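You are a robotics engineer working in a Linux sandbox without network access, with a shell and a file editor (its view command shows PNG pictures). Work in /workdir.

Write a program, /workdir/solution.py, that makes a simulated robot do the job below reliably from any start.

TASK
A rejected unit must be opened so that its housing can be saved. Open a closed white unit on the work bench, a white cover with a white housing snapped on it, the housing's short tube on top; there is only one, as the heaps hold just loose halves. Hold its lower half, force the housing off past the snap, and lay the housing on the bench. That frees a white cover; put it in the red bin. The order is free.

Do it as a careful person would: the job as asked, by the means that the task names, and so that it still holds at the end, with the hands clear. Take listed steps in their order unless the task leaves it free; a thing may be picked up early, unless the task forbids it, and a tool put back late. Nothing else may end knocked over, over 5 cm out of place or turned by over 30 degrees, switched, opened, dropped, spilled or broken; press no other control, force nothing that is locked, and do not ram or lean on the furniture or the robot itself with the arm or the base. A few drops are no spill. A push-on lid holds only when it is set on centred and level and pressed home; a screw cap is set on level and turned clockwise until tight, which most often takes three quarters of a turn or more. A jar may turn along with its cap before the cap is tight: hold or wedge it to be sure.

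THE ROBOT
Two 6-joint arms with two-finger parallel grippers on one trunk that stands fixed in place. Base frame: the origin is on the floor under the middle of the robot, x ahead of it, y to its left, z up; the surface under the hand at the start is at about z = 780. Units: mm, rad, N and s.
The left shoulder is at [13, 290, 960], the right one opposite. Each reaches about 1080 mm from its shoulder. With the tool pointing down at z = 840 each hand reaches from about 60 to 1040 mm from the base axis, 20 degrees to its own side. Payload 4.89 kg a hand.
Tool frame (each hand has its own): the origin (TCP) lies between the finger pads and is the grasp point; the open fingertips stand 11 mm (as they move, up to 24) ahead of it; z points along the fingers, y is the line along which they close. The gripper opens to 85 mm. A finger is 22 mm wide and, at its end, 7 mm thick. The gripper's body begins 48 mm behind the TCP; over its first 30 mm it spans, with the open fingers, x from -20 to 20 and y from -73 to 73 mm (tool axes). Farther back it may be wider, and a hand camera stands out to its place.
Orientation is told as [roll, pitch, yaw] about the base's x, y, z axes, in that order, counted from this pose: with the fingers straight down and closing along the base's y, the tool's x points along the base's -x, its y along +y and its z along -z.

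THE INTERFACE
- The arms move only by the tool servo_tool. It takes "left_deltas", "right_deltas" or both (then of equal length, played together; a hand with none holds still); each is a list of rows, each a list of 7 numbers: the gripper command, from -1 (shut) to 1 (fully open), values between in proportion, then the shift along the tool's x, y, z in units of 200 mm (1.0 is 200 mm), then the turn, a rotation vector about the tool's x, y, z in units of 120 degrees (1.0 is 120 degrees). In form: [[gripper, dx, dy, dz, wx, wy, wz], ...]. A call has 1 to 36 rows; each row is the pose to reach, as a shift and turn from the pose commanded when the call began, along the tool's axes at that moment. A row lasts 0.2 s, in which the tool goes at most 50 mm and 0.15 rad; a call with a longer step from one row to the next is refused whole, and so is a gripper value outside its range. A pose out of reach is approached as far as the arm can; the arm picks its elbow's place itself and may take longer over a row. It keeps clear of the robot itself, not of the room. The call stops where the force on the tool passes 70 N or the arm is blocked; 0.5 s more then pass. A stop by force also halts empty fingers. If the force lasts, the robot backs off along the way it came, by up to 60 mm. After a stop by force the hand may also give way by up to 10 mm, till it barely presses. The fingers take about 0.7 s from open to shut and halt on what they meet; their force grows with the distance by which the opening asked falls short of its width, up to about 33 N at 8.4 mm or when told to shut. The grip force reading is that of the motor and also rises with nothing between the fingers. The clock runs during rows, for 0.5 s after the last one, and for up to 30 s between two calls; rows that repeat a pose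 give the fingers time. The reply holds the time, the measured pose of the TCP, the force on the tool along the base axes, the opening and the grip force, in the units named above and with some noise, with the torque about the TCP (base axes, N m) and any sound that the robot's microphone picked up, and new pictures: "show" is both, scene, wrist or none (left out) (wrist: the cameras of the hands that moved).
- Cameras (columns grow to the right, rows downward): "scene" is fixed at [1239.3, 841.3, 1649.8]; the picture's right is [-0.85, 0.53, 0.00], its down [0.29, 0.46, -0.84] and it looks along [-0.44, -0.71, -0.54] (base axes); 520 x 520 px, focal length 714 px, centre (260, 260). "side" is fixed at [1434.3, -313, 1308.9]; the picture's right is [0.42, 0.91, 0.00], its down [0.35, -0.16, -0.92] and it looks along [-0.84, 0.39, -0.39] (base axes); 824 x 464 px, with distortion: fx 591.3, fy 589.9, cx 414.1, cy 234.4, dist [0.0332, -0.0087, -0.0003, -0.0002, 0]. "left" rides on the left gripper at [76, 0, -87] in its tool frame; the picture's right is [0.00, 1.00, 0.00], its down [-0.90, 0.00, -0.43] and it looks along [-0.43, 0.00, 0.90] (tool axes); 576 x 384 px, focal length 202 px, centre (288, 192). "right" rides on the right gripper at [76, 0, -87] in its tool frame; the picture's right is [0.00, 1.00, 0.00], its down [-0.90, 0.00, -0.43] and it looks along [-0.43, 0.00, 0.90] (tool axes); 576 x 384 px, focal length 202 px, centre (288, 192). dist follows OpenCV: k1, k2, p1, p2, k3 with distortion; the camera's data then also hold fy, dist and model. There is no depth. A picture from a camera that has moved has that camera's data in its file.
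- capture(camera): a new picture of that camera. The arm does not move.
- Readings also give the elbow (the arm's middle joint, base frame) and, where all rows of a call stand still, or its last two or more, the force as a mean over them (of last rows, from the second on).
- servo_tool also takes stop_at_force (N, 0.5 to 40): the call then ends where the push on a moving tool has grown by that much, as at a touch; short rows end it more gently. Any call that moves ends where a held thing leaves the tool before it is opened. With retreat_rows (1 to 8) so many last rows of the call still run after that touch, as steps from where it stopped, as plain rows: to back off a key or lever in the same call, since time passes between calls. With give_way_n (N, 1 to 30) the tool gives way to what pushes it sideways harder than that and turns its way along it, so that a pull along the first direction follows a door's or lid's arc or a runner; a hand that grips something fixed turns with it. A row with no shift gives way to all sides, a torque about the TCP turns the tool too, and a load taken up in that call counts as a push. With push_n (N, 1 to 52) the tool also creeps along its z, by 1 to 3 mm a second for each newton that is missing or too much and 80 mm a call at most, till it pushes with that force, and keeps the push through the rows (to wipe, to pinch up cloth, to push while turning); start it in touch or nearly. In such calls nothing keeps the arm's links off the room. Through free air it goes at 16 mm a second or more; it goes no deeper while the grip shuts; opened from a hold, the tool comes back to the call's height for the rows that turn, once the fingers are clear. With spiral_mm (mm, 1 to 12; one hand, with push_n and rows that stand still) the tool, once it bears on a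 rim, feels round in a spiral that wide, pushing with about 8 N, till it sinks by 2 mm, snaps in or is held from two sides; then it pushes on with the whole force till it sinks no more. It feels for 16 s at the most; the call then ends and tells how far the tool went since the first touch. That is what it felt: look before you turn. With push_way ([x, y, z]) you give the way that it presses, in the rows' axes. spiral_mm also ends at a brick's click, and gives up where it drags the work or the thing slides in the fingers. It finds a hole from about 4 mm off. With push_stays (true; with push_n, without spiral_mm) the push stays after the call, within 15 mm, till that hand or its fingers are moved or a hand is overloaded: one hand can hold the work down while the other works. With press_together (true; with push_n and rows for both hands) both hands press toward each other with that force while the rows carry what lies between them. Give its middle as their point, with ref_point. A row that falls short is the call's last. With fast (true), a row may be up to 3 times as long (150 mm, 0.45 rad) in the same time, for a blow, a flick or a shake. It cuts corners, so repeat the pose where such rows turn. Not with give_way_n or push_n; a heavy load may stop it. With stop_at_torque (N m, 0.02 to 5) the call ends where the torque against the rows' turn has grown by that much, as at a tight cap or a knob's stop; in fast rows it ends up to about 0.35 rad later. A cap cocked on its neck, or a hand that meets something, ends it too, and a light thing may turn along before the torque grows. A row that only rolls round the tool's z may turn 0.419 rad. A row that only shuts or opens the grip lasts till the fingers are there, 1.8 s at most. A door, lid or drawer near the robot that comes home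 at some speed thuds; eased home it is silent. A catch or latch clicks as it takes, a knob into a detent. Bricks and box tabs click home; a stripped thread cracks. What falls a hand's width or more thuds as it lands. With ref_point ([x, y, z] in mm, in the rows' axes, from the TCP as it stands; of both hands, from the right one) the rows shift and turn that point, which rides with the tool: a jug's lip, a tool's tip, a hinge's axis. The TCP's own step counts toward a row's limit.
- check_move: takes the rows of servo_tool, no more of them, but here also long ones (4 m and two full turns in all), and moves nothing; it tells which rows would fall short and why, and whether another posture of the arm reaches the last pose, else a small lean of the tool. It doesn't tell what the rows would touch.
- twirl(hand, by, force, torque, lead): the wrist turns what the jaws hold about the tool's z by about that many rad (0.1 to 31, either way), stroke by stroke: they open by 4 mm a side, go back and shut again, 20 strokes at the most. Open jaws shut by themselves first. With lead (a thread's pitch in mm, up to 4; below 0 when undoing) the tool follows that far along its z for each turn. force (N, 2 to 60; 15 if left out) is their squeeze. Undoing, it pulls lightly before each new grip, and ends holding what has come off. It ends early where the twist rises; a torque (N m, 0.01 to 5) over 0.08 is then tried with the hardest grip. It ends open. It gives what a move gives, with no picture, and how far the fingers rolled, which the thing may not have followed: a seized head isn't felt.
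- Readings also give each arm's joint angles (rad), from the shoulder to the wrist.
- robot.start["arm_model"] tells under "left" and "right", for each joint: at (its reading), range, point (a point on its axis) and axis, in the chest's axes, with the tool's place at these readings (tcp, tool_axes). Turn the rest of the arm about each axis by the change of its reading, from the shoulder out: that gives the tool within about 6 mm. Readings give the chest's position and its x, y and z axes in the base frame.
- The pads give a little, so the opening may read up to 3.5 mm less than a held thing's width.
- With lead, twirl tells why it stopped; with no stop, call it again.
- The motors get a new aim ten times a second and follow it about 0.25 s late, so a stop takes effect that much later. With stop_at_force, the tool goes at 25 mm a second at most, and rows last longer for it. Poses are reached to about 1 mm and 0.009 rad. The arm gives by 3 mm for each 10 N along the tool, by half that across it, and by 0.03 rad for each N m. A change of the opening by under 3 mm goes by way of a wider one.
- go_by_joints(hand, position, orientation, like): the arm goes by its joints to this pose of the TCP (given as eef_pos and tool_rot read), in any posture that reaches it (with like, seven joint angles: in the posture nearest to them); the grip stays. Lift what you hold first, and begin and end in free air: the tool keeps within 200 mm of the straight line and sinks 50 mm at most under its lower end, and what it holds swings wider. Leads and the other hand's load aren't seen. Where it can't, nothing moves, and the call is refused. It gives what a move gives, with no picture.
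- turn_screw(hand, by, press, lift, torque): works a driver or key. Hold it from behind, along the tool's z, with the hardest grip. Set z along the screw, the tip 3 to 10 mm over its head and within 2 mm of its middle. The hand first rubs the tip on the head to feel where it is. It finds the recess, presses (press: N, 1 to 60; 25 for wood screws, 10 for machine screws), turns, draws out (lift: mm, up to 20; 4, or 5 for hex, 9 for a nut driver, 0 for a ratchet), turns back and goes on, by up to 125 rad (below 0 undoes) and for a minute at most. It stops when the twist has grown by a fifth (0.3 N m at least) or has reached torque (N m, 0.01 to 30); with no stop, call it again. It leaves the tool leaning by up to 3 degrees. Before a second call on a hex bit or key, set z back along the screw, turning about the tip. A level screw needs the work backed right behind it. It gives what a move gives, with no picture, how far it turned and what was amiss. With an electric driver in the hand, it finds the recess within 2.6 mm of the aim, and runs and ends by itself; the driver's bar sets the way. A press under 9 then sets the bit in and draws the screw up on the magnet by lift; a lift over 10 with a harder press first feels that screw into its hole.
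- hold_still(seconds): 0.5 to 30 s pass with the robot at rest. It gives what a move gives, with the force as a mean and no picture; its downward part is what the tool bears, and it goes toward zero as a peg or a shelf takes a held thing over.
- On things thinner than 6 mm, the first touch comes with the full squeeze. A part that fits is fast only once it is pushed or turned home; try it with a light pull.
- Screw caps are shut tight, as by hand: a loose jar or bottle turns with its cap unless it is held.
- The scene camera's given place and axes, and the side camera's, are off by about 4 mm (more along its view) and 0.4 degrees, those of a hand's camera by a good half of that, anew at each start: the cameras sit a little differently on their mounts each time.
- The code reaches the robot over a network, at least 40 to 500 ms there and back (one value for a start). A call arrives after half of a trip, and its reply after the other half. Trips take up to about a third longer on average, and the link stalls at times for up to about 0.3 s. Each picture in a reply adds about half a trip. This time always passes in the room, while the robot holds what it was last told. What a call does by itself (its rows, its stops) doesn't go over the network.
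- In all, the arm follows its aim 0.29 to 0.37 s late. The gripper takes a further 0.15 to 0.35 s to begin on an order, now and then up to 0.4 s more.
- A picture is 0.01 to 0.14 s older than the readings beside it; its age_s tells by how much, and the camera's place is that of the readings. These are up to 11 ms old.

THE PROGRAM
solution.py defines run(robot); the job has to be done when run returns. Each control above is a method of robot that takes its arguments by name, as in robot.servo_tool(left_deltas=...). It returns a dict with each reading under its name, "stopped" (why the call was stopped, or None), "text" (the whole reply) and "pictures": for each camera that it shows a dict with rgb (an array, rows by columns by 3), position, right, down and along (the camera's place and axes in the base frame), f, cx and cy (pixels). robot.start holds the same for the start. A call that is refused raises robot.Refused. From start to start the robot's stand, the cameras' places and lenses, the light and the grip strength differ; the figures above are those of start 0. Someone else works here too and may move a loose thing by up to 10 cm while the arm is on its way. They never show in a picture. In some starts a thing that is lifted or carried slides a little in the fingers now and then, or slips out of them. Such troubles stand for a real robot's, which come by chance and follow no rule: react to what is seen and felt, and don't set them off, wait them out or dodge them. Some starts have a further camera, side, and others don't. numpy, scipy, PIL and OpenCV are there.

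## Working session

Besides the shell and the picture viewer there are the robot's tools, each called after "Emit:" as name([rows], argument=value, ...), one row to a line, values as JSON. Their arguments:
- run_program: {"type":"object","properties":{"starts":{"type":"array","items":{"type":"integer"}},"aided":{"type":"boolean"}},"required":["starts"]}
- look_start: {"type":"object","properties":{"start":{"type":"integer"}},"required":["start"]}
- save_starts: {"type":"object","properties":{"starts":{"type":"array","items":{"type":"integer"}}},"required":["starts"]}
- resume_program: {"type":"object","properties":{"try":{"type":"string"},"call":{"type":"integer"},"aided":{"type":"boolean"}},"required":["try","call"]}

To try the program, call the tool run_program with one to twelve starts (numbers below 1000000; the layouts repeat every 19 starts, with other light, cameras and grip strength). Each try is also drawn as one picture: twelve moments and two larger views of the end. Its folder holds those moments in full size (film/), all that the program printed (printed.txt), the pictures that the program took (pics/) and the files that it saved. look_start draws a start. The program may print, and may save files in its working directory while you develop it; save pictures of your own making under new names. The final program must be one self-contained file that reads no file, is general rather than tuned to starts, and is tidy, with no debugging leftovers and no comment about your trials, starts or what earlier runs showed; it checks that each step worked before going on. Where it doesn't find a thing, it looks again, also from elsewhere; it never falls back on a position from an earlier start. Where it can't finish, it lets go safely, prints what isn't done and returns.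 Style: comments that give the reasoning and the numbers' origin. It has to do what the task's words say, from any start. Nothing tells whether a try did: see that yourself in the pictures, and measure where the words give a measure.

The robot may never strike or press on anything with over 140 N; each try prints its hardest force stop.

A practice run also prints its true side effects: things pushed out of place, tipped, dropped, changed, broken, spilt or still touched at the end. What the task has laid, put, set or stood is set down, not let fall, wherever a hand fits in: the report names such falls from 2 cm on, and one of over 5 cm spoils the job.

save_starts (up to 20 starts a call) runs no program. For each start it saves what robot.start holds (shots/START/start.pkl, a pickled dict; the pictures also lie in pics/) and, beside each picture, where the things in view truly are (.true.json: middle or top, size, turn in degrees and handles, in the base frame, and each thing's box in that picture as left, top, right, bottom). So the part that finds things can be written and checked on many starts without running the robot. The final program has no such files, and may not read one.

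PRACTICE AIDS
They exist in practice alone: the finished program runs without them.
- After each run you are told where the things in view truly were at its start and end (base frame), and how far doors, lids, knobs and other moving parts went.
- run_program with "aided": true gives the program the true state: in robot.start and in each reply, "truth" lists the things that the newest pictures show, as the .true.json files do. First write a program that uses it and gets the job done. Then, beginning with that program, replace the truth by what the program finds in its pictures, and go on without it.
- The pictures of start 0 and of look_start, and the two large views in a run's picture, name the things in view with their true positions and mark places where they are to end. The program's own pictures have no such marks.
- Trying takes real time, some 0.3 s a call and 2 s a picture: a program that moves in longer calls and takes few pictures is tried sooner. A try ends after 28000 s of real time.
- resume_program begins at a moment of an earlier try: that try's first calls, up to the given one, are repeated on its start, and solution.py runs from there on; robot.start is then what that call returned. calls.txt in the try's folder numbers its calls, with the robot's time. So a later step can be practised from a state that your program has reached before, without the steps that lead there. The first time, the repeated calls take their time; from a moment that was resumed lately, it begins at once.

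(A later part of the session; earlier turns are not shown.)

Emit:
run_program(starts=[0,1,2,3,6,8], aided=true)

```text
start 0: the program ran to its end; ended at 106 s after 68 calls; force stops 0; side effects: none; picture: runs/011_start0/film.png
truly, at the start (base frame, mm): plastic cover middle [641.0, -157.0, 789.0], turned -89.0 degrees; reject bin middle [950.0, 115.0, 842.0], turned -90.0 degrees; spray bottle trigger middle [820.0, -354.0, 1005.0], turned to -0.0 degrees (shut 0.0, open 20.0); plastic housing middle [645.0, -147.0, 814.0], turned -89.0 degrees
truly, at the end (base frame, mm): plastic cover middle [969.0, 113.0, 794.0], turned 83.0 degrees; reject bin middle [950.0, 115.0, 842.0], turned -90.0 degrees; spray bottle trigger middle [820.0, -354.0, 1005.0], turned to -0.0 degrees (shut 0.0, open 20.0); plastic housing middle [627.0, -22.0, 797.0], turned -90.0 degrees
truly, parts that move: spray bottle trigger turns from 0 (shut) to 20 (open) degrees: -0 at the start, -0 to -0 on the way, -0 at the end; ink pad lid turns from 180 (shut) to 0 (open) degrees: -0 at the start, -0 to -0 on the way, -0 at the end
Done: housing on the bench, cover in the red bin.

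start 1: the program ran to its end; ended at 121 s after 64 calls; force stops 0; side effects: none; picture: runs/011_start1/film.png
truly, at the start (base frame, mm): plastic cover middle [591.0, -157.0, 789.0], turned -89.0 degrees; reject bin middle [900.0, 115.0, 842.0], turned -90.0 degrees; spray bottle trigger middle [770.0, -354.0, 1005.0], turned to -0.0 degrees (shut 0.0, open 20.0); plastic cover middle [805.0, 367.0, 805.0], turned -71.0 degrees; plastic housing middle [595.0, -147.0, 814.0], turned -89.0 degrees
truly, at the end (base frame, mm): plastic cover middle [873.0, 100.0, 794.0], turned 77.0 degrees; reject bin middle [900.0, 115.0, 842.0], turned -90.0 degrees; spray bottle trigger middle [770.0, -354.0, 1005.0], turned to -0.0 degrees (shut 0.0, open 20.0); plastic housing middle [579.0, -31.0, 797.0], turned -83.0 degrees; spray bottle middle [770.0, -390.0, 915.0], turned -90.0 degrees
truly, parts that move: spray bottle trigger turns from 0 (shut) to 20 (open) degrees: -0 at the start, -0 to -0 on the way, -0 at the end; ink pad lid turns from 180 (shut) to 0 (open) degrees: -0 at the start, -0 to -0 on the way, -0 at the end
Setback: the cover slipped out of the left hand
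Done: housing on the bench, cover in the red bin.

start 2: the program did not end by itself; ended at 19558 s after 16304 calls; force stops 0; side effects: none; picture: runs/011_start2/film.png
truly, at the start (base frame, mm): plastic cover middle [541.0, -157.0, 789.0], turned -89.0 degrees; reject bin middle [850.0, 115.0, 842.0], turned -90.0 degrees; spray bottle trigger middle [720.0, -353.0, 1005.0], turned to -0.0 degrees (shut 0.0, open 20.0); plastic housing middle [545.0, -147.0, 814.0], turned -89.0 degrees; spray bottle middle [720.0, -390.0, 915.0], turned -90.0 degrees
truly, at the end (base frame, mm): plastic cover middle [685.0, 52.0, 789.0], turned 86.0 degrees; reject bin middle [854.0, 120.0, 842.0], turned -91.0 degrees; empty tape core middle [680.0, 0.0, 785.0], turned -90.0 degrees; rubber stamp middle [800.0, -10.0, 819.0], turned -90.0 degrees; plastic housing middle [527.0, -26.0, 797.0], turned -90.0 degrees; lot card middle [735.0, -105.0, 781.0], turned -87.0 degrees; spray bottle trigger middle [720.0, -353.0, 1005.0], turned to -0.0 degrees (shut 0.0, open 20.0); black pawl middle [829.0, 257.0, 782.0], turned -14.0 degrees; black pawl middle [835.0, 270.0, 782.0], turned -80.0 degrees; black pawl middle [851.0, 280.0, 786.0], turned 64.0 degrees; plastic cover middle [755.0, 367.0, 805.0], turned -71.0 degrees; open plastic bag middle [897.0, 255.0, 794.0]; plastic cover middle [800.0, 366.0, 809.0], turned -25.0 degrees; spray bottle middle [720.0, -390.0, 915.0], turned -90.0 degrees; plastic cover middle [838.0, 384.0, 790.0], turned -180.0 degrees; plastic cover middle [831.0, 435.0, 854.0], turned 115.0 degrees
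truly, parts that move: spray bottle trigger turns from 0 (shut) to 20 (open) degrees: -0 at the start, -0 to -0 on the way, -0 at the end; ink pad lid turns from 180 (shut) to 0 (open) degrees: -0 at the start, -0 to -0 on the way, -0 at the end
Setback: the cover slipped out of the left hand
Setback: the cover slipped out of the left hand
Setback: the cover slipped out of the left hand
Setback: the cover slipped out of the left hand

start 3: the program ran to its end; ended at 108 s after 72 calls; force stops 0; side effects: none; picture: runs/011_start3/film.png
truly, at the start (base frame, mm): plastic cover middle [641.0, -157.0, 789.0], turned -89.0 degrees; reject bin middle [950.0, 115.0, 842.0], turned -90.0 degrees; spray bottle trigger middle [820.0, -354.0, 1005.0], turned to -0.0 degrees (shut 0.0, open 20.0)
truly, at the end (base frame, mm): plastic cover middle [964.0, 111.0, 794.0], turned 83.0 degrees; reject bin middle [950.0, 115.0, 842.0], turned -90.0 degrees; spray bottle trigger middle [820.0, -354.0, 1005.0], turned to -0.0 degrees (shut 0.0, open 20.0); plastic housing middle [630.0, -31.0, 797.0], turned -90.0 degrees
truly, parts that move: spray bottle trigger turns from 0 (shut) to 20 (open) degrees: -0 at the start, -0 to -0 on the way, -0 at the end; ink pad lid turns from 180 (shut) to 0 (open) degrees: -0 at the start, -0 to -0 on the way, -0 at the end
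Done: housing on the bench, cover in the red bin.

start 6: the program ran to its end; ended at 143 s after 71 calls; force stops 0; side effects: none; picture: runs/011_start6/film.png
truly, at the start (base frame, mm): plastic cover middle [641.0, -157.0, 789.0], turned -89.0 degrees; reject bin middle [950.0, 115.0, 842.0], turned -90.0 degrees; spray bottle trigger middle [820.0, -353.0, 1005.0], turned to -0.0 degrees (shut 0.0, open 20.0); plastic housing middle [645.0, -147.0, 814.0], turned -89.0 degrees
truly, at the end (base frame, mm): plastic cover middle [633.0, 116.0, 789.0], turned -82.0 degrees; reject bin middle [950.0, 115.0, 842.0], turned -90.0 degrees; plastic housing middle [630.0, -87.0, 797.0], turned -82.0 degrees; spray bottle trigger middle [820.0, -353.0, 1005.0], turned to -0.0 degrees (shut 0.0, open 20.0)
truly, parts that move: spray bottle trigger turns from 0 (shut) to 20 (open) degrees: -0 at the start, -0 to -0 on the way, -0 at the end; ink pad lid turns from 180 (shut) to 0 (open) degrees: -0 at the start, -0 to -0 on the way, -0 at the end
Setback: the cover slipped out of the left hand
Setback: the bin is out of reach
Setback: the bin is out of reach
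Setback: the bin is out of reach
Setback: the bin is out of reach
Not done: putting the cover in the red bin

start 8: the program ran to its end; ended at 170 s after 101 calls; force stops 0; side effects: none; picture: runs/011_start8/film.png
truly, at the start (base frame, mm): plastic cover middle [541.0, -157.0, 789.0], turned -89.0 degrees; reject bin middle [850.0, 115.0, 842.0], turned -90.0 degrees; spray bottle trigger middle [720.0, -353.0, 1005.0], turned to -0.0 degrees (shut 0.0, open 20.0); plastic housing middle [545.0, -147.0, 814.0], turned -89.0 degrees; spray bottle middle [720.0, -390.0, 915.0], turned -90.0 degrees; ink pad middle [729.0, -250.0, 784.0], turned -90.0 degrees
truly, at the end (base frame, mm): plastic cover middle [842.0, 133.0, 794.0], turned -88.0 degrees; reject bin middle [850.0, 115.0, 842.0], turned -90.0 degrees; spray bottle trigger middle [720.0, -353.0, 1005.0], turned to -0.0 degrees (shut 0.0, open 20.0); plastic housing middle [525.0, -25.0, 797.0], turned -92.0 degrees; spray bottle middle [720.0, -390.0, 915.0], turned -90.0 degrees
truly, parts that move: spray bottle trigger turns from 0 (shut) to 20 (open) degrees: -0 at the start, -0 to -0 on the way, -0 at the end; ink pad lid turns from 180 (shut) to 0 (open) degrees: -0 at the start, -0 to -0 on the way, -0 at the end; top bench drawer unit drawer slides from 0 (shut) to 455 (open) mm: 0 at the start, 0 to 0 on the way, 0 at the end
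Setback: the cover slipped out of the left hand
Done: housing on the bench, cover in the red bin.
```

```bash
cd /workdir; ls; ls dev; du -sh runs; df -h . | tail -1; wc -l dev/p*.py dev/tail.py; ls runs | tail -20
```

```text
dev
pics
runs
shots
solution.py
start0
v
ba.py
e1.py
e2.py
e3.py
e4.py
e5.py
e6.py
lib.py
mk.sh
mont.py
ov.py
p1_geo.py
p2_shape.py
p3_see.py
p4_room.py
p5_arms.py
p6_job.py
rect.py
t1.py
t2.py
t3.py
t4.py
t5.py
t6.py
t7.py
t8.py
tail.py
tri.py
views.pkl
vs.py
1.8G	runs
/dev/vda        252G  3.2G   78G   4% /
   78 dev/p1_geo.py
  132 dev/p2_shape.py
  149 dev/p3_see.py
  145 dev/p4_room.py
  130 dev/p5_arms.py
  455 dev/p6_job.py
   52 dev/tail.py
 1141 total
006_start3
006_start6
006_start9
007_start3
008_start0
009_start0
010_start1
010_start2
010_start3
010_start4
010_start5
010_start6
010_start7
010_start8
011_start0
011_start1
011_start2
011_start3
011_start6
011_start8
```

```bash
cd /workdir; cat dev/p6_job.py
```

```text
# ---------------------------------------------------------------- the job

# Tool poses in the part frame.
# On the tube: the fingertips reach 22 mm down it, 3 mm short of the deck, and
# the camera is over the wavy end, from where it sees most of the housing.
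TUBE_GRIP = pose(axes(-Z, -Y), [0, 0, 1.5])
# On the rim: from the round end, with the tips 2 mm short of the boss.  The
# 22 mm pads lie beneath the seam, with their upper edge 2 mm under it, so they
# bear on the cover alone.
PAD = 11.0
RIM_GRIP = pose(axes(-Y, -Z), [0, SIDE_END + 2 + fingertips(WIDTH), SEAM - 2 - PAD])
# These two grips are at right angles.  With the unit tipped by 45 degrees both
# hands slant down to it, each from its own side, and clear the bench.
TIPPED = axes([0, -1, 1], X)
WORK_HEIGHT = BENCH + 88    # of the mouth: the unit's lowest corner is 64 mm below it
# For a look over the bench the tool leans forward, so that the fingers hide
# less.  Hands wait at the first outlook, above the tallest things on the bench.
LOOKING = turn(Y, -30) @ DOWN
OUTLOOKS = [(440, 230), (560, 160), (380, 160), (540, 330)]
HIGH = BENCH + 350
MATCH = 0.42        # agreement of a part in full view is 0.45 to 0.7, of other things under 0.37
SNAP_LIMIT = 35.0   # the snap gives at about 15 N; more means that both halves are pinched


class Job(Arms):
    def __init__(self, robot):
        super().__init__(robot)
        self.opened = self.housing_laid = self.cover_binned = False
        self.map = self.bin = None
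        self.pinch_shift = np.zeros(3)      # what missed pinches have taught, in the part frame

    def work(self):
        """Do what remains, beginning with whatever is in the hands."""
        self.part_hands()
        if not self.opened:
            if "left" in self.load:
                self.set_down("left")
            if "right" not in self.load:
                self.pick_up(UNIT, "right")
            self.force_apart()
            self.part_hands()
        while not (self.housing_laid and self.cover_binned):
            if "right" in self.load:
                self.lay_housing()
            elif "left" in self.load:
                self.bin_cover()
            elif not self.housing_laid:
                self.pick_up(HOUSING, "right")
            elif self.cover_in_bin():
                self.cover_binned = True
            else:
                self.pick_up(COVER, "left")

    # ------------------------------------------------------------ finding

    def stand_back(self, hands=HANDS, outlook=OUTLOOKS[0]):
        x, y = outlook
        goals = {hand: pose(LOOKING, [x, y if hand == "left" else -y, HIGH]) for hand in hands}
        if any(gap(self.tool(hand), goal)[0] > 20 for hand, goal in goals.items()):
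            for hand in hands:
                self.rise(hand, BENCH + 190)
            self.go(**goals)

    def surveys(self, hand, near=None):
        """Pictures of the bench, each time from another place: first from above
        the given point, or from where the hands are if that is high enough."""
        if near is not None:
            self.stand_back([h for h in HANDS if h != hand])
            self.rise(hand, BENCH + 190)
            self.go(**{hand: pose(LOOKING, [min(near[0], 800) - 70, near[1], BENCH + 250])})
            yield [self.look(hand)]
        elif min(self.tool(h)[2, 3] for h in HANDS) > HIGH - 30:
            yield [self.look(h) for h in HANDS]
        for outlook in OUTLOOKS:
            self.stand_back(outlook=outlook)
            yield [self.look(h) for h in HANDS]

    @staticmethod
    def fit_lying(shape, views, xy):
        """The shape's best pose on the bench within 20 mm of xy, and its agreement."""
        guesses = [shape.resting(up, yaw, xy) for up in shape.rests for yaw in range(0, 360, 15)]
        return search(shape, views, guesses, grid(range(-20, 21, 5), range(-20, 21, 5), [0]))

    def recognise(self, shape, views, spots):
        """The part's pose at the first of these spots that shows it, or None.
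        The two halves have one outline, so the other must fit worse."""
        other = {COVER: HOUSING, HOUSING: COVER}.get(shape)
        for xy in spots:
            at, score = self.fit_lying(shape, views, xy)
            if score > MATCH and (other is None or score > self.fit_lying(other, views, xy)[1]):
                return at
        return None

    def find(self, shape, hand):
        """The part's pose on the bench.  One that has slipped is sought near
        that place only, so as not to take a loose half for it."""
        near = self.lost.get(shape)
        for views in self.surveys(hand, near):
            self.map = BenchMap(views)
            spots = [xy for xy in self.map.white_spots() if near is None or np.linalg.norm(xy - near[:2]) < 250]
            at = self.recognise(shape, views, spots[:4])
            if at is not None:
                return at
        raise Setback(f"the {shape.name} is not to be seen")

    def find_again(self, shape, hand, at):
        """Its pose from close by, wherever it may have been moved meanwhile."""
        view = self.look(hand)
        fit, score = search(shape, [view], [at], grid(range(-9, 10, 3), range(-9, 10, 3), [0]))
        if score < MATCH + 0.08:    # from so close, a true fit is better than that
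            middle = apply(at, shape.middle)[:2]
            spots = [xy for xy in BenchMap([view]).white_spots() if np.linalg.norm(xy - middle) < 150]
            fit = self.recognise(shape, [view], [middle] + spots[:3])
        if fit is None:
            raise Setback(f"the {shape.name} is no longer where it was")
        return fit

    def check_hold(self, hand, views):
        """See how the part sits in the fingers.  It may have slid along the
        pads or swung between them, and the round tube may have spun."""
        load, tool = self.load[hand], self.tool(hand)
        pads = pose(position=[0, 0, 10])
        turns = grid(range(-32, 33, 8), [-10, 0, 10]) if hand == "right" else grid(range(-96, 97, 8), [0])
        guesses = [tool @ pads @ pose(turn(Y, swing) @ turn(Z, spin)) @ inverse(pads) @ load.in_hand
                   for swing, spin in turns]
        shifts = grid(range(-12, 13, 3), [0], range(-6, 16, 3)) @ tool[:3, :3].T
        at, score = search(load.shape, views, guesses, shifts)
        if score > 0.25:    # less than in full view: the part is in the hand's shade
            load.in_hand = inverse(tool) @ at
        return score > 0.25

    # ------------------------------------------------------------ picking up and setting down

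    def grasp_for(self, shape, hand, at):
        """The tool pose that takes a part from the bench.  A wrist at its limit
        may take it a little turned."""
        if shape is COVER:
            # Upright, across the flats and clear of the boss, the tips just off the
            # bench.  Only with the camera over the round end will it fit into the bin.
            x, y, _ = apply(at, [0, SIDE_END + PAD + 2, SOLE])
            grasp = pose(axes(-Z, at[:3, 1]), [x, y, BENCH + 1 + fingertips(WIDTH)])
        else:
            grasp = at @ TUBE_GRIP
        for spin in (0, -7, 7) if shape is COVER else (0, -15, 15):
            if self.reaches(hand, grasp @ pose(turn(Z, spin))):
                return grasp @ pose(turn(Z, spin))
        raise Setback(f"the {shape.name} is out of reach")

    def pick_up(self, shape, hand):
        # The tube gets 11 mm of play a side, the cover 8.
        width, wide_open = (WIDTH, WIDTH + 16) if shape is COVER else (TUBE, TUBE + 22)
        self.fingers(hand, 85)
        at = self.find(shape, hand)
        self.stand_back([h for h in HANDS if h != hand and self.tool(h)[2, 3] < HIGH - 30])
        self.fingers(hand, wide_open)
        for _ in range(4):      # till a look from above the grasp confirms it
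            grasp = self.grasp_for(shape, hand, at)
            self.go(**{hand: shifted(grasp, -(100 if shape is COVER else 70) * grasp[:3, 2])})
            before, at = at, self.find_again(shape, hand, at)
            distance, spin = gap(before, at)
            if distance < 12 and spin < 10:
                break
        grasp = self.grasp_for(shape, hand, at)
        self.map.mark(apply(at, shape.middle)[:2], 70, free=True)
        if shape is COVER and room_by_bin(apply(inverse(self.bin) @ grasp, hand_points(wide_open))) < 6:
            return self.drag_clear(at)
        try:
            self.go(**{hand: shifted(grasp, -45 * grasp[:3, 2])})
            self.creep(hand, grasp, slack=4)
            if abs(self.fingers(hand, 0) - width) > 2:
                raise Setback(f"the fingers missed the {shape.name}")
        except Setback:
            self.fingers(hand, wide_open)
            self.draw_back(hand, 70)
            if shape is COVER:
                self.drag_clear(self.find_again(shape, hand, at))
            raise
        self.load[hand] = Load(shape, inverse(self.tool(hand)) @ at, self.opening(hand))
        self.lost.pop(shape, None)
        self.go(step=15.0, **{hand: shifted(self.tool(hand), 30 * Z)})

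    def drag_clear(self, at):
        """Slide a cover that lies too close to something into the open, with the
        shut fingertips pressing on its plate, between the hole and the pins."""
        spot = apply(at, [0, -19, SOLE])
        way = np.r_[self.map.clear_spot(spot[:2], enough=110) - spot[:2], 0]
        if np.linalg.norm(way) < 20:
            return
        rotation = axes(-Z - 0.15 * unit(way), way)     # leaning away from what is near
        press = pose(rotation, spot - fingertips(0) * rotation[:, 2])
        self.go(left=shifted(press, 100 * Z))
        self.fingers("left", 0)
        self.go(left=shifted(press, 35 * Z))
        if self.go(step=3.0, touch=3.0, left=shifted(press, -8 * Z)):
            self.go(left=shifted(self.tool("left"), -2 * Z))    # the arm's give makes that 6 N
            self.go(step=8.0, left=shifted(self.tool("left"), way))
            self.lost[COVER] = spot + way
        self.draw_back("left", 70)

    def lowest(self, hand):
        """The height of the held part's lowest point."""
        return apply(self.held(hand), self.load[hand].shape.points)[:, 2].min()

    def lower_onto(self, hand, level):
        """Lower the held part by feel.  Tells whether it met something at that
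        level, give or take what the part may have slid unseen."""
        def with_part_at(height):
            return {hand: shifted(self.tool(hand), (height - self.lowest(hand)) * Z)}

        if self.lowest(hand) > level + 35 and self.go(step=10.0, touch=5.0, **with_part_at(level + 25)):
            return False
        return self.go(step=3.0, touch=3.0, **with_part_at(level - 15)) and self.lowest(hand) < level + 10

    def set_down(self, hand):
        """Set the held part on a clear place of the bench and draw the hand
        away.  Returns the part's pose."""
        shape = self.load[hand].shape
        for place in self.lost.values():
            self.map.mark(place[:2], 90, free=False)
        for _ in range(3):
            xy = self.map.clear_spot(apply(self.held(hand), shape.middle)[:2], enough=90)
            if hand == "right":     # held by the tube, it can be laid just as it will rest
                self.check_hold(hand, [self.look(hand)])
                yaw = np.degrees(np.arctan2(*self.held(hand)[1::-1, 0]))
                goal = shifted(shape.resting(shape.rests[0], yaw, xy), 30 * Z) @ inverse(self.load[hand].in_hand)
            else:
                goal = shifted(self.tool(hand), np.r_[xy - apply(self.held(hand), shape.middle)[:2], 0])
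            self.go(step=25.0, **{hand: goal})
            if self.lower_onto(hand, BENCH):
                at = self.held(hand)
                self.fingers(hand, min(self.opening(hand) + 22, 85))
                self.lost[shape] = apply(at, shape.middle)
                self.draw_back(hand, 70)
                return at
            self.go(step=15.0, **{hand: shifted(self.tool(hand), 30 * Z)})
        raise Setback(f"the {shape.name} doesn't come to rest on the bench")

    # ------------------------------------------------------------ opening the unit

    def present(self):
        """Bring the unit to the tipped pose with the left hand facing it, and
        return its pose as both cameras see it."""
        # The low cameras stand some 130 mm to each side of the unit.
        x, y = self.map.clear_spot([self.held("right")[0, 3] - 20, 10], enough=90, span=130)
        aim = pose(TIPPED, [x, y - 20, WORK_HEIGHT])
        self.fingers("left", 46)
        self.go(step=25.0, right=aim @ inverse(self.load["right"].in_hand))
        if gap(self.tool("left"), aim @ RIM_GRIP)[0] > 200:
            self.go(left=aim @ pose(position=[0, 170, -10]) @ RIM_GRIP)
        self.go(left=aim @ pose(position=[0, 75, -10]) @ RIM_GRIP)
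        for _ in range(3):
            seen = self.check_hold("right", [self.look(hand) for hand in HANDS])
            tips = apply(inverse(self.load["right"].in_hand), [0, 0, fingertips(TUBE)])
            if not seen or tips[2] > -9:    # too little of the tube is left between the pads
                break
            distance, spin = gap(self.held("right"), aim)
            if distance < 8 and spin < 6:
                return self.held("right")
            self.go(step=15.0, right=aim @ inverse(self.load["right"].in_hand))
        self.draw_back("left", 100)
        self.set_down("right")
        raise Setback("the unit sits badly in the fingers; taking it afresh")

    def pinch_cover(self, at):
        """Take the cover's rim with the left hand, and return the unit's pose as
        felt.  The rim is only 6 mm high, so half-open fingers first feel for the
        underside, between the round end and the pins."""
        def left(x, y, z):
            return at @ pose(RIM_GRIP[:3, :3], [x, y, z])

        under = SOLE - PAD
        self.go(left=left(0, 62, under - 6))
        self.creep("left", left(0, 32, under - 6))
        touched = self.go(step=1.5, touch=3.0, left=left(0, 32, under + 9))
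        miss = (inverse(at) @ self.tool("left"))[2, 3] - under
        self.go(left=left(0, 32, under + miss - 4))
        if not touched or miss < -4:
            raise Setback("the cover's underside is not where it was seen")
        self.fingers("left", 80)
        self.creep("left", left(*(RIM_GRIP[:3, 3] + miss * Z + self.pinch_shift)))
        width = self.fingers("left", 0)
        if abs(width - WIDTH) > 1.5:
            # Too wide is on the boss; a little narrow, on the round end; else under the rim.
            self.pinch_shift += 2 * Y if width > WIDTH else -2 * Y if width > 45 else Z
            raise Setback("the fingers missed the cover's flat sides")
        return shifted(at, miss * at[:3, 2])

    def pull(self, n):
        """Draw the housing off along n, 4 mm at a time: the arms give, so that
        each step adds about 5 N.  Returns when the hands have come apart."""
        def spread():
            return n @ (self.tool("right")[:3, 3] - self.tool("left")[:3, 3])

        first, slack = spread(), self.tool("right")
        for _ in range(10):
            self.play({"right": [shifted(self.tool("right"), 4 * n)] * 3})
            force, moved = -n @ self.now["right_mean force"], spread() - first
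            if moved > 6 and force < 2.5:
                return
            if not self.heard_pop and (force > SNAP_LIMIT or moved > 2):
                self.pinch_shift += -Z if force > 20 else 0.5 * Z
                break
        self.go(step=5.0, right=slack)
        raise Setback("the snap didn't give")

    def force_apart(self):
        """Open the unit.  However that ends, note what each hand now holds."""
        try:
            at = self.pinch_cover(self.present())
            self.load["left"] = Load(COVER, inverse(self.tool("left")) @ at, self.opening("left"))
            self.pull(at[:3, 2])
            self.opened = True
        finally:
            self.opened |= self.heard_pop
            if self.opened and "right" in self.load:
                self.load["right"].shape = HOUSING
            elif self.opened:
                self.lost[HOUSING] = self.lost.pop(UNIT)
            elif "left" in self.load and "right" not in self.load:
                self.load["left"].shape = UNIT
                del self.lost[UNIT]
            else:
                self.lost.pop(COVER, None)
                self.fingers("left", 85)

    def part_hands(self):
        """Where the hands have been working together, give each its own room."""
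        if gap(self.tool("left"), self.tool("right"))[0] < 120:
            self.draw_back("right", 20 if "right" in self.load else 60)
            self.go(step=20.0, left=shifted(self.tool("left"), [0, 85, 10]))

    # ------------------------------------------------------------ putting the halves away

    def lay_housing(self):
        at = self.find_again(HOUSING, "right", self.set_down("right"))
        self.housing_laid = True
        del self.lost[HOUSING]
        self.map.mark(apply(at, HOUSING.middle)[:2], 55, free=False)

    def see_bin(self):
        """The bin's rough place, seen by the waiting right hand or else in a survey."""
        self.stand_back(["right"])
        self.bin = find_bin([self.look("right")])
        surveys = self.surveys("left")
        while self.bin is None:
            views = next(surveys, None)
            if views is None:
                raise Setback("the red bin is not to be seen")
            self.bin = find_bin(views)

    def bin_has_moved(self, view):
        """Take the bin's place from a close picture, and tell whether it is another."""
        before, seen = self.bin, find_bin([view])
        if seen is None:
            raise Setback("the bin is no longer where it was")
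        self.bin = seen
        distance, spin = gap(before, seen)
        return distance > 12 or spin > 6

    def plan_bin(self):
        """Left tool poses in front of the bin and above its floor, with the cover
        just high enough to pass the front wall.  The jaws lie along the bin,
        where there is room for them.  The hand leans forward, to reach and to
        see, and away from its camera, to lift that over the side wall."""
        cover = apply(self.load["left"].in_hand, COVER.points[::5])
        points = np.vstack([hand_points(WIDTH + 12), cover])
        plans = []
        for side, forward, aside in grid([-1, 1], [20, 30, 40, 50], [0, 10, 15, 20, 30]):
            tool = pose(turn(Y, -forward) @ turn(X, side * aside) @ axes(-Z, side * Y))
            tool[2, 3] = BIN_INSIDE[2] - apply(tool, cover)[:, 2].min()
            placed = apply(tool, points)
            shift = max(grid(range(-40, 11, 10), range(-36, 37, 3), [0]),
                        key=lambda s: min(room_in_bin(placed + s), 25) - 0.05 * s[0] - 0.01 * abs(s[1]))
            room, down = room_in_bin(placed + shift), self.bin @ shifted(tool, shift)
            twist = abs(np.degrees(self.way("left", down)[1][3]))
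            if room > 4:
                plans.append((0.2 * forward + 0.02 * twist - min(room, 20), shift[0], down))
        for _, x, down in sorted(plans, key=lambda p: p[0]):
            over = shifted(down, (BIN_LIP + 15) * Z)
            gate = shifted(over, -(BIN_TOP[0] + 115 + x) * self.bin[:3, 0])
            if self.reaches("left", gate, shifted(over, 15 * X + 10 * Z), down):
                return gate, over
        raise Setback("the bin is out of reach")

    def bin_cover(self):
        self.see_bin()
        self.rise("left", self.tool("left")[2, 3] + BENCH + BIN_LIP + 15 - self.lowest("left"))
        gate, over = self.plan_bin()
        for _ in range(4):      # till a look from there asks for no great change
            self.go(step=25.0, left=gate)
            view = self.look("left")
            self.check_hold("left", [view])
            self.bin_has_moved(view)
            gate, over = self.plan_bin()
            if gap(self.tool("left"), gate)[0] < 30 and gap(self.tool("left"), gate)[1] < 15:
                break
        if max(gap(self.tool("left"), gate)) > 5:
            self.go(step=15.0, left=gate)
        self.go(step=20.0, left=over)
        try:
            if self.bin_has_moved(self.look("left")):
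                raise Setback("the bin has been moved")
            if not self.lower_onto("left", BENCH + BIN_INSIDE[2]):
                raise Setback("the hand met the bin before the cover reached its floor")
            self.lost[COVER] = apply(self.held("left"), COVER.middle)
            self.fingers("left", WIDTH + 12)
        finally:
            self.go(step=20.0, left=shifted(over, 60 * Z - 30 * X))

    def cover_in_bin(self):
        """Look for the cover on the bin's floor, if it left the hand near it."""
        self.see_bin()
        if np.linalg.norm(self.lost[COVER][:2] - self.bin[:2, 3]) > 220:
            return False
        self.rise("left", BENCH + 200)
        self.fingers("left", 85)
        side = np.sign(self.tool("left")[:3, 0] @ self.bin[:3, 1])
        marks = []
        for x in (-240, -150, -60):
            goal = self.bin @ pose(turn(Y, -30) @ axes(-Z, side * Y), [x, -70 * side, 210])
            if self.reaches("left", goal):
                self.go(left=goal)
                view = self.look("left")
                self.bin_has_moved(view)
                marks.append(white_in_bin(view, self.bin))
        return min(marks) > 1000

    def leave(self):
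        """Set down whatever is still held, and take the hands clear."""
        for step in [self.part_hands] + [lambda h=h: self.set_down(h) for h in self.load] + [self.stand_back]:
            try:
                step()
            except (Setback, self.robot.Refused) as why:
                print("While leaving:", why)


def run(robot):
    job, setbacks = Job(robot), []
    # A slip is mended by picking the part up again, so there may be many; the
    # same setback four times running is past mending.
    while len(setbacks) < 25 and not (len(setbacks) >= 4 and len(set(setbacks[-4:])) == 1
                                      and "slipped" not in setbacks[-1]):
        try:
            job.work()
            break
        except (Setback, robot.Refused) as why:
            print("Setback:", why)
            setbacks.append(str(why))
    job.leave()
    steps = {"opening the unit": job.opened, "laying the housing on the bench": job.housing_laid,
             "putting the cover in the red bin": job.cover_binned}
    undone = [step for step, done in steps.items() if not done]
    print("Not done: " + ", ".join(undone) if undone else "Done: housing on the bench, cover in the red bin.")
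```

```bash
cd /workdir; cat dev/p5_arms.py; cat dev/p4_room.py
```

```text
# ---------------------------------------------------------------- moving

def heading_and_lean(rotation):
    """Split tool axes into a turn about the vertical and a lean after it (rad)."""
    lean = unit(np.cross(-Z, rotation[:, 2])) * np.radians(angle(-Z, rotation[:, 2]))
    flat = Rotation.from_rotvec(-lean).as_matrix() @ rotation @ DOWN.T
    return np.r_[np.arctan2(flat[1, 0], flat[0, 0]), lean]


class Load:
    """A part in the fingers: its pose in the tool frame, and how wide it holds them."""

    def __init__(self, shape, in_hand, opening):
        self.shape, self.in_hand, self.opening = shape, in_hand, opening


class Arms:
    """Moves to poses in the base frame, with an eye on what the hands hold."""

    def __init__(self, robot):
        self.robot = robot
        self.now = robot.start
        self.grip = dict.fromkeys(HANDS, 1.0)
        self.load = {}      # by hand
        self.lost = {}      # by shape: where it left the fingers
        self.heard_pop = False

    def tool(self, hand):
        return tool_pose(self.now, hand)

    def opening(self, hand):
        return self.now[hand + "_opening"]

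    def held(self, hand):
        """The pose of what the hand holds."""
        return self.tool(hand) @ self.load[hand].in_hand

    def look(self, hand):
        return View({**self.now, "pictures": self.robot.capture(camera=hand)["pictures"]}, hand, self.load)

    def rows(self, hand, poses):
        """Rows count from the measured pose, so each move mends the last one's miss."""
        steps = inverse(self.tool(hand)) @ np.array(poses)
        turns = Rotation.from_matrix(steps[:, :3, :3]).as_rotvec() / np.radians(120)
        return np.c_[np.full(len(steps), self.grip[hand]), steps[:, :3, 3] / 200, turns].tolist()

    def play(self, paths, touch=None):
        """One call.  Tells whether it ended at the touch that was asked for."""
        call = {hand + "_deltas": self.rows(hand, poses) for hand, poses in paths.items()}
        if touch:
            call["stop_at_force"] = touch
        self.now = self.robot.servo_tool(**call)
        self.heard_pop |= "pop" in self.now.get("heard", "")
        stopped = self.now["stopped"] or ""
        for hand, load in list(self.load.items()):
            left_it = "left the tool" in stopped and hand + " hand" in stopped
            if left_it or self.opening(hand) < 0.6 * load.opening:
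                self.lost[load.shape] = apply(self.held(hand), load.shape.middle)
                del self.load[hand]
                raise Setback(f"the {load.shape.name} slipped out of the {hand} hand")
        if stopped and not (touch and "as much as was asked" in stopped):
            raise Setback(stopped)
        return bool(stopped)

    def way(self, hand, goal):
        """The start and the change of position, heading and lean toward a goal.
        The last joint turns only 175 degrees each way, so the tool goes round
        the way that keeps it within half a turn of its middle."""
        start, end = (np.r_[m[:3, 3], heading_and_lean(m[:3, :3])] for m in (self.tool(hand), goal))
        wrist = self.now[hand + "_joint angles"][-1] * (1 if hand == "left" else -1)
        change = end - start
        change[3] = (wrist + change[3] + np.pi) % (2 * np.pi) - np.pi - wrist
        return start, change

    @staticmethod
    def along(start, change, fractions):
        return [pose(Rotation.from_rotvec(p[4:]).as_matrix() @ turn(Z, np.degrees(p[3])) @ DOWN, p[:3])
                for p in start + np.outer(fractions, change)]

    def go(self, step=35.0, touch=None, **goals):
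        """Move the named hands in straight lines, and tell whether they touched.
        Rows stay well within their 50 mm and 0.15 rad; the last is repeated, as
        the arm follows late."""
        ways = {hand: self.way(hand, goal) for hand, goal in goals.items()}
        count = max(max(np.linalg.norm(c[:3]) / step, np.linalg.norm(c[3:]) / 0.12) for _, c in ways.values())
        fractions = np.r_[np.linspace(0, 1, int(count) + 2)[1:], 1.0]
        for part in np.array_split(fractions, 1 + len(fractions) // 24):
            if self.play({hand: self.along(*way, part) for hand, way in ways.items()}, touch):
                return True
        for hand, goal in goals.items():
            distance, spin = gap(self.tool(hand), goal)
            if distance > 12 or spin > 4:
                raise Setback(f"the {hand} hand fell short of its aim")
        return False

    def creep(self, hand, goal, slack=0.0):
        """Go exactly to a pose close to things.  A touch may end it only within
        the given slack of the goal."""
        for _ in range(3):
            touched = self.go(step=8.0, touch=5.0, **{hand: goal})
            distance = gap(self.tool(hand), goal)[0]
            if touched and distance > slack:
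                raise Setback(f"something is in the {hand} hand's way")
            if touched:
                self.draw_back(hand, 3)
            if touched or distance < 0.6:
                break

    def reaches(self, hand, goal, *then):
        poses = self.along(*self.way(hand, goal), [0.25, 0.5, 0.75, 1]) + list(then)
        return "would fall short" not in self.robot.check_move(**{hand + "_deltas": self.rows(hand, poses)})["text"]

    def fingers(self, hand, width):
        """Set the opening, and return it.  Opening the fingers ends a hold."""
        self.grip[hand] = 2 * width / 85 - 1
        if width:
            self.load.pop(hand, None)
        self.play({hand: [self.tool(hand)] * 2})
        return self.opening(hand)

    def draw_back(self, hand, distance):
        tool = self.tool(hand)
        self.go(step=15.0, **{hand: shifted(tool, -distance * tool[:3, 2])})

    def rise(self, hand, height):
        tool = self.tool(hand)
        if tool[2, 3] < height - 5:
            self.go(step=25.0, **{hand: shifted(tool, (height - tool[2, 3]) * Z)})
def largest(mask, weight=None):
    labels, count = ndimage.label(mask)
    if not count:
        return mask
    sizes = ndimage.sum(mask if weight is None else weight, labels, range(1, count + 1))
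    return labels == 1 + np.argmax(sizes)


def hull_of(points, size):
    out = np.zeros(size, np.uint8)
    if len(points) > 2:
        corners = cv2.convexHull(np.round(16 * np.clip(points, -2000, 2000)).astype(np.int32))
        cv2.fillConvexPoly(out, corners, 1, shift=4)
    return out > 0


def hull(mask):
    return hull_of(np.argwhere(mask)[:, ::-1], mask.shape)


class BenchMap:
    """The pictures laid flat on the bench plane, within the arms' reach."""

    CELL = 4.0

    def __init__(self, views):
        self.xy = np.stack(np.meshgrid(np.arange(200, 1150, self.CELL), np.arange(-700, 700, self.CELL),
                                       indexing="ij"), -1)
        size = self.xy.shape[:2]
        points = np.dstack([self.xy, np.full(size, BENCH + 10)])
        nearest = np.full(size, np.inf)
        green, busy, self.standout = np.zeros(size, bool), np.ones(size, bool), np.zeros(size)
        for view in views:
            seen = view.shows(points.reshape(-1, 3)).reshape(size)
            rgb = sample(view.rgb, view.project(points))
            distance = np.where(seen, np.linalg.norm(points - view.eye, axis=2), np.inf)
            use, nearest = distance < nearest, np.minimum(distance, nearest)
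            # Glare and stains on the mat fade softly; things and the bench's
            # edge stand out sharply, by over a tenth of the brightness a cell.
            level = np.log(rgb + 25)
            steps = np.hypot(*np.gradient(level, axis=(0, 1))).max(2)
            busy[use] = (steps > 0.1)[use]
            green[use] = (rgb[..., 1] > 1.12 * rgb[..., 0] + 2)[use] & (rgb[..., 2] < 1.6 * rgb[..., 1])[use]
            # A lone part fills a 50 mm square with white and little of a 130 mm one.
            white = np.where(seen, level.min(2), np.median(level.min(2)[seen & green]) if green[seen].any() else 0)
            contrast = ndimage.uniform_filter(white, 13) - ndimage.uniform_filter(white, 33)
            self.standout[use] = contrast[use]
        labels, _ = ndimage.label(busy, np.ones((3, 3)))
        busy &= np.bincount(labels.ravel())[labels] > 12    # smaller specks are glints
        self.mat = largest(~busy, green)
        self.bench = hull(self.mat & green)

    def white_spots(self):
        """Places on the bench where a lone white part may lie, the likeliest
        first: the more bare mat 55 to 80 mm round it, the likelier."""
        radius = self.CELL * np.hypot(*np.mgrid[-20:21, -20:21])
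        ring = ((radius > 55) & (radius <= 80)).astype(np.float32)
        alone = cv2.filter2D(self.mat.astype(np.float32), -1, ring / ring.sum())
        peaks = (self.standout == ndimage.maximum_filter(self.standout, 15)) & (self.standout > 0.2)
        peaks &= ndimage.binary_dilation(self.bench, iterations=5) & (alone > 0.3)
        return list(self.xy[peaks][np.argsort(-(self.standout * alone ** 3)[peaks])])

    def mark(self, xy, radius, free):
        """Note that a part has left, or come to lie at, this place."""
        self.mat[np.linalg.norm(self.xy - xy, axis=2) < radius] = free

    def clear_spot(self, near, enough, span=0):
        """A place near the given one with free bench round it, and round the
        line reaching 'span' to each side.  Up to 'enough', a millimetre of room
        is worth going five farther."""
        room = ndimage.distance_transform_edt(np.pad(self.mat & self.bench, 1))[1:-1, 1:-1] * self.CELL
        room = ndimage.minimum_filter1d(room, 1 + 2 * int(span / self.CELL), axis=1)
        merit = 5 * np.minimum(room, enough) - np.linalg.norm(self.xy - near, axis=2)
        best = np.unravel_index(np.where(room > 55, merit, -np.inf).argmax(), room.shape)
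        if room[best] <= 55:    # a part reaches that far from its middle
            raise Setback("no clear place on the bench")
        return self.xy[best]


# The bin's frame: the origin is on the bench under its middle, x runs along it
# away from the robot.  The sizes were measured in pictures from above.
BIN_TOP = np.array([114.0, 73.0, 123.0])    # half length, half width and height of the rim
BIN_FOOT = np.array([110.0, 68.0, 0.0])
BIN_INSIDE = np.array([107.0, 66.0, 5.0])   # likewise of the floor
BIN_LIP = 65.0      # the front wall is this low
BIN_BAR = 88.0      # x at which a stacking bar crosses it


def find_bin(views):
    """The bin's pose (x along it, away from the robot), or None: a box of its
    size is moved over the bench till its outline matches the largest red patch."""
    corners = np.vstack([grid([-1, 1], [-1, 1], [1]) * size for size in (BIN_TOP, BIN_FOOT)])
    evidence, guesses = [], []
    for view in views:
        r, g, b = view.rgb[::2, ::2].transpose(2, 0, 1)
        not_orange = g - b < 0.075 * (r - b)    # that ratio is about 0 for red, 0.14 for orange
        red = largest(ndimage.binary_opening((r > 1.75 * g + 4) & (r > 1.6 * b + 4) & not_orange))
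        if red.sum() < 150:
            continue
        pixels = 2.0 * np.indices(red.shape).reshape(2, -1).T[:, ::-1]
        rays = np.c_[(pixels - view.centre) / view.f, np.ones(len(pixels))] @ view.axes.T
        points = view.eye + rays * ((BENCH + BIN_TOP[2] / 2 - view.eye[2]) / np.minimum(rays[:, 2:], -0.05))
        seen = view.shows(points).reshape(red.shape)
        evidence.append((view, np.where(hull(red), 1.0, -1.0 * seen)))
        guesses.append(np.median(points[red.ravel()], axis=0)[:2])
    if not evidence:
        return None

    def misfit(p):
        box = apply(pose(turn(Z, p[2]), [p[0], p[1], BENCH]), corners)
        return -sum(votes[hull_of(view.project(box) / 2, votes.shape)].sum() for view, votes in evidence)

    firsts = sorted((np.r_[g, yaw] for g in guesses for yaw in range(-90, 90, 30)), key=misfit)[:4]
    best = min((optimize.minimize(misfit, p, method="Nelder-Mead", options={
        "initial_simplex": p + np.r_[[np.zeros(3)], np.diag([30, 30, 15])], "xatol": 0.3, "fatol": 2})
        for p in firsts), key=lambda r: r.fun)
    if -best.fun < 0.7 * sum((votes > 0).sum() for _, votes in evidence):
        return None
    x, y, yaw = best.x
    return pose(turn(Z, (yaw + 90) % 180 - 90), [x, y, BENCH])




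def room_in_bin(points):
    """How near to a wall these points, in the bin's frame, come when they are
    lowered straight down into it."""
    x, y, z = points.T
    front = np.maximum(z - BIN_LIP, BIN_INSIDE[0] + x)
    others = np.maximum(z - BIN_TOP[2], np.minimum(BIN_BAR - x, BIN_INSIDE[1] - np.abs(y)))
    return min(front.min(), others.min())


def room_by_bin(points):
    """Likewise, when they are lowered outside it."""
    x, y, z = points.T
    over_lip = np.minimum(z - BIN_LIP, BIN_INSIDE[1] - 6 - np.abs(y))
    return np.max([np.abs(x) - BIN_TOP[0], np.abs(y) - BIN_TOP[1], z - BIN_TOP[2], over_lip], axis=0).min()


def white_in_bin(view, bin_at):
    """The area, in square mm, of the bin's floor that is hidden by something not red."""
    floor = apply(bin_at, grid(range(-104, 105, 2), range(-64, 65, 2), [BIN_INSIDE[2] + 8]))
    r, g, b = sample(view.rgb, view.project(floor[view.shows(floor)])).T
    return 4 * np.count_nonzero(r < 1.25 * g)
```

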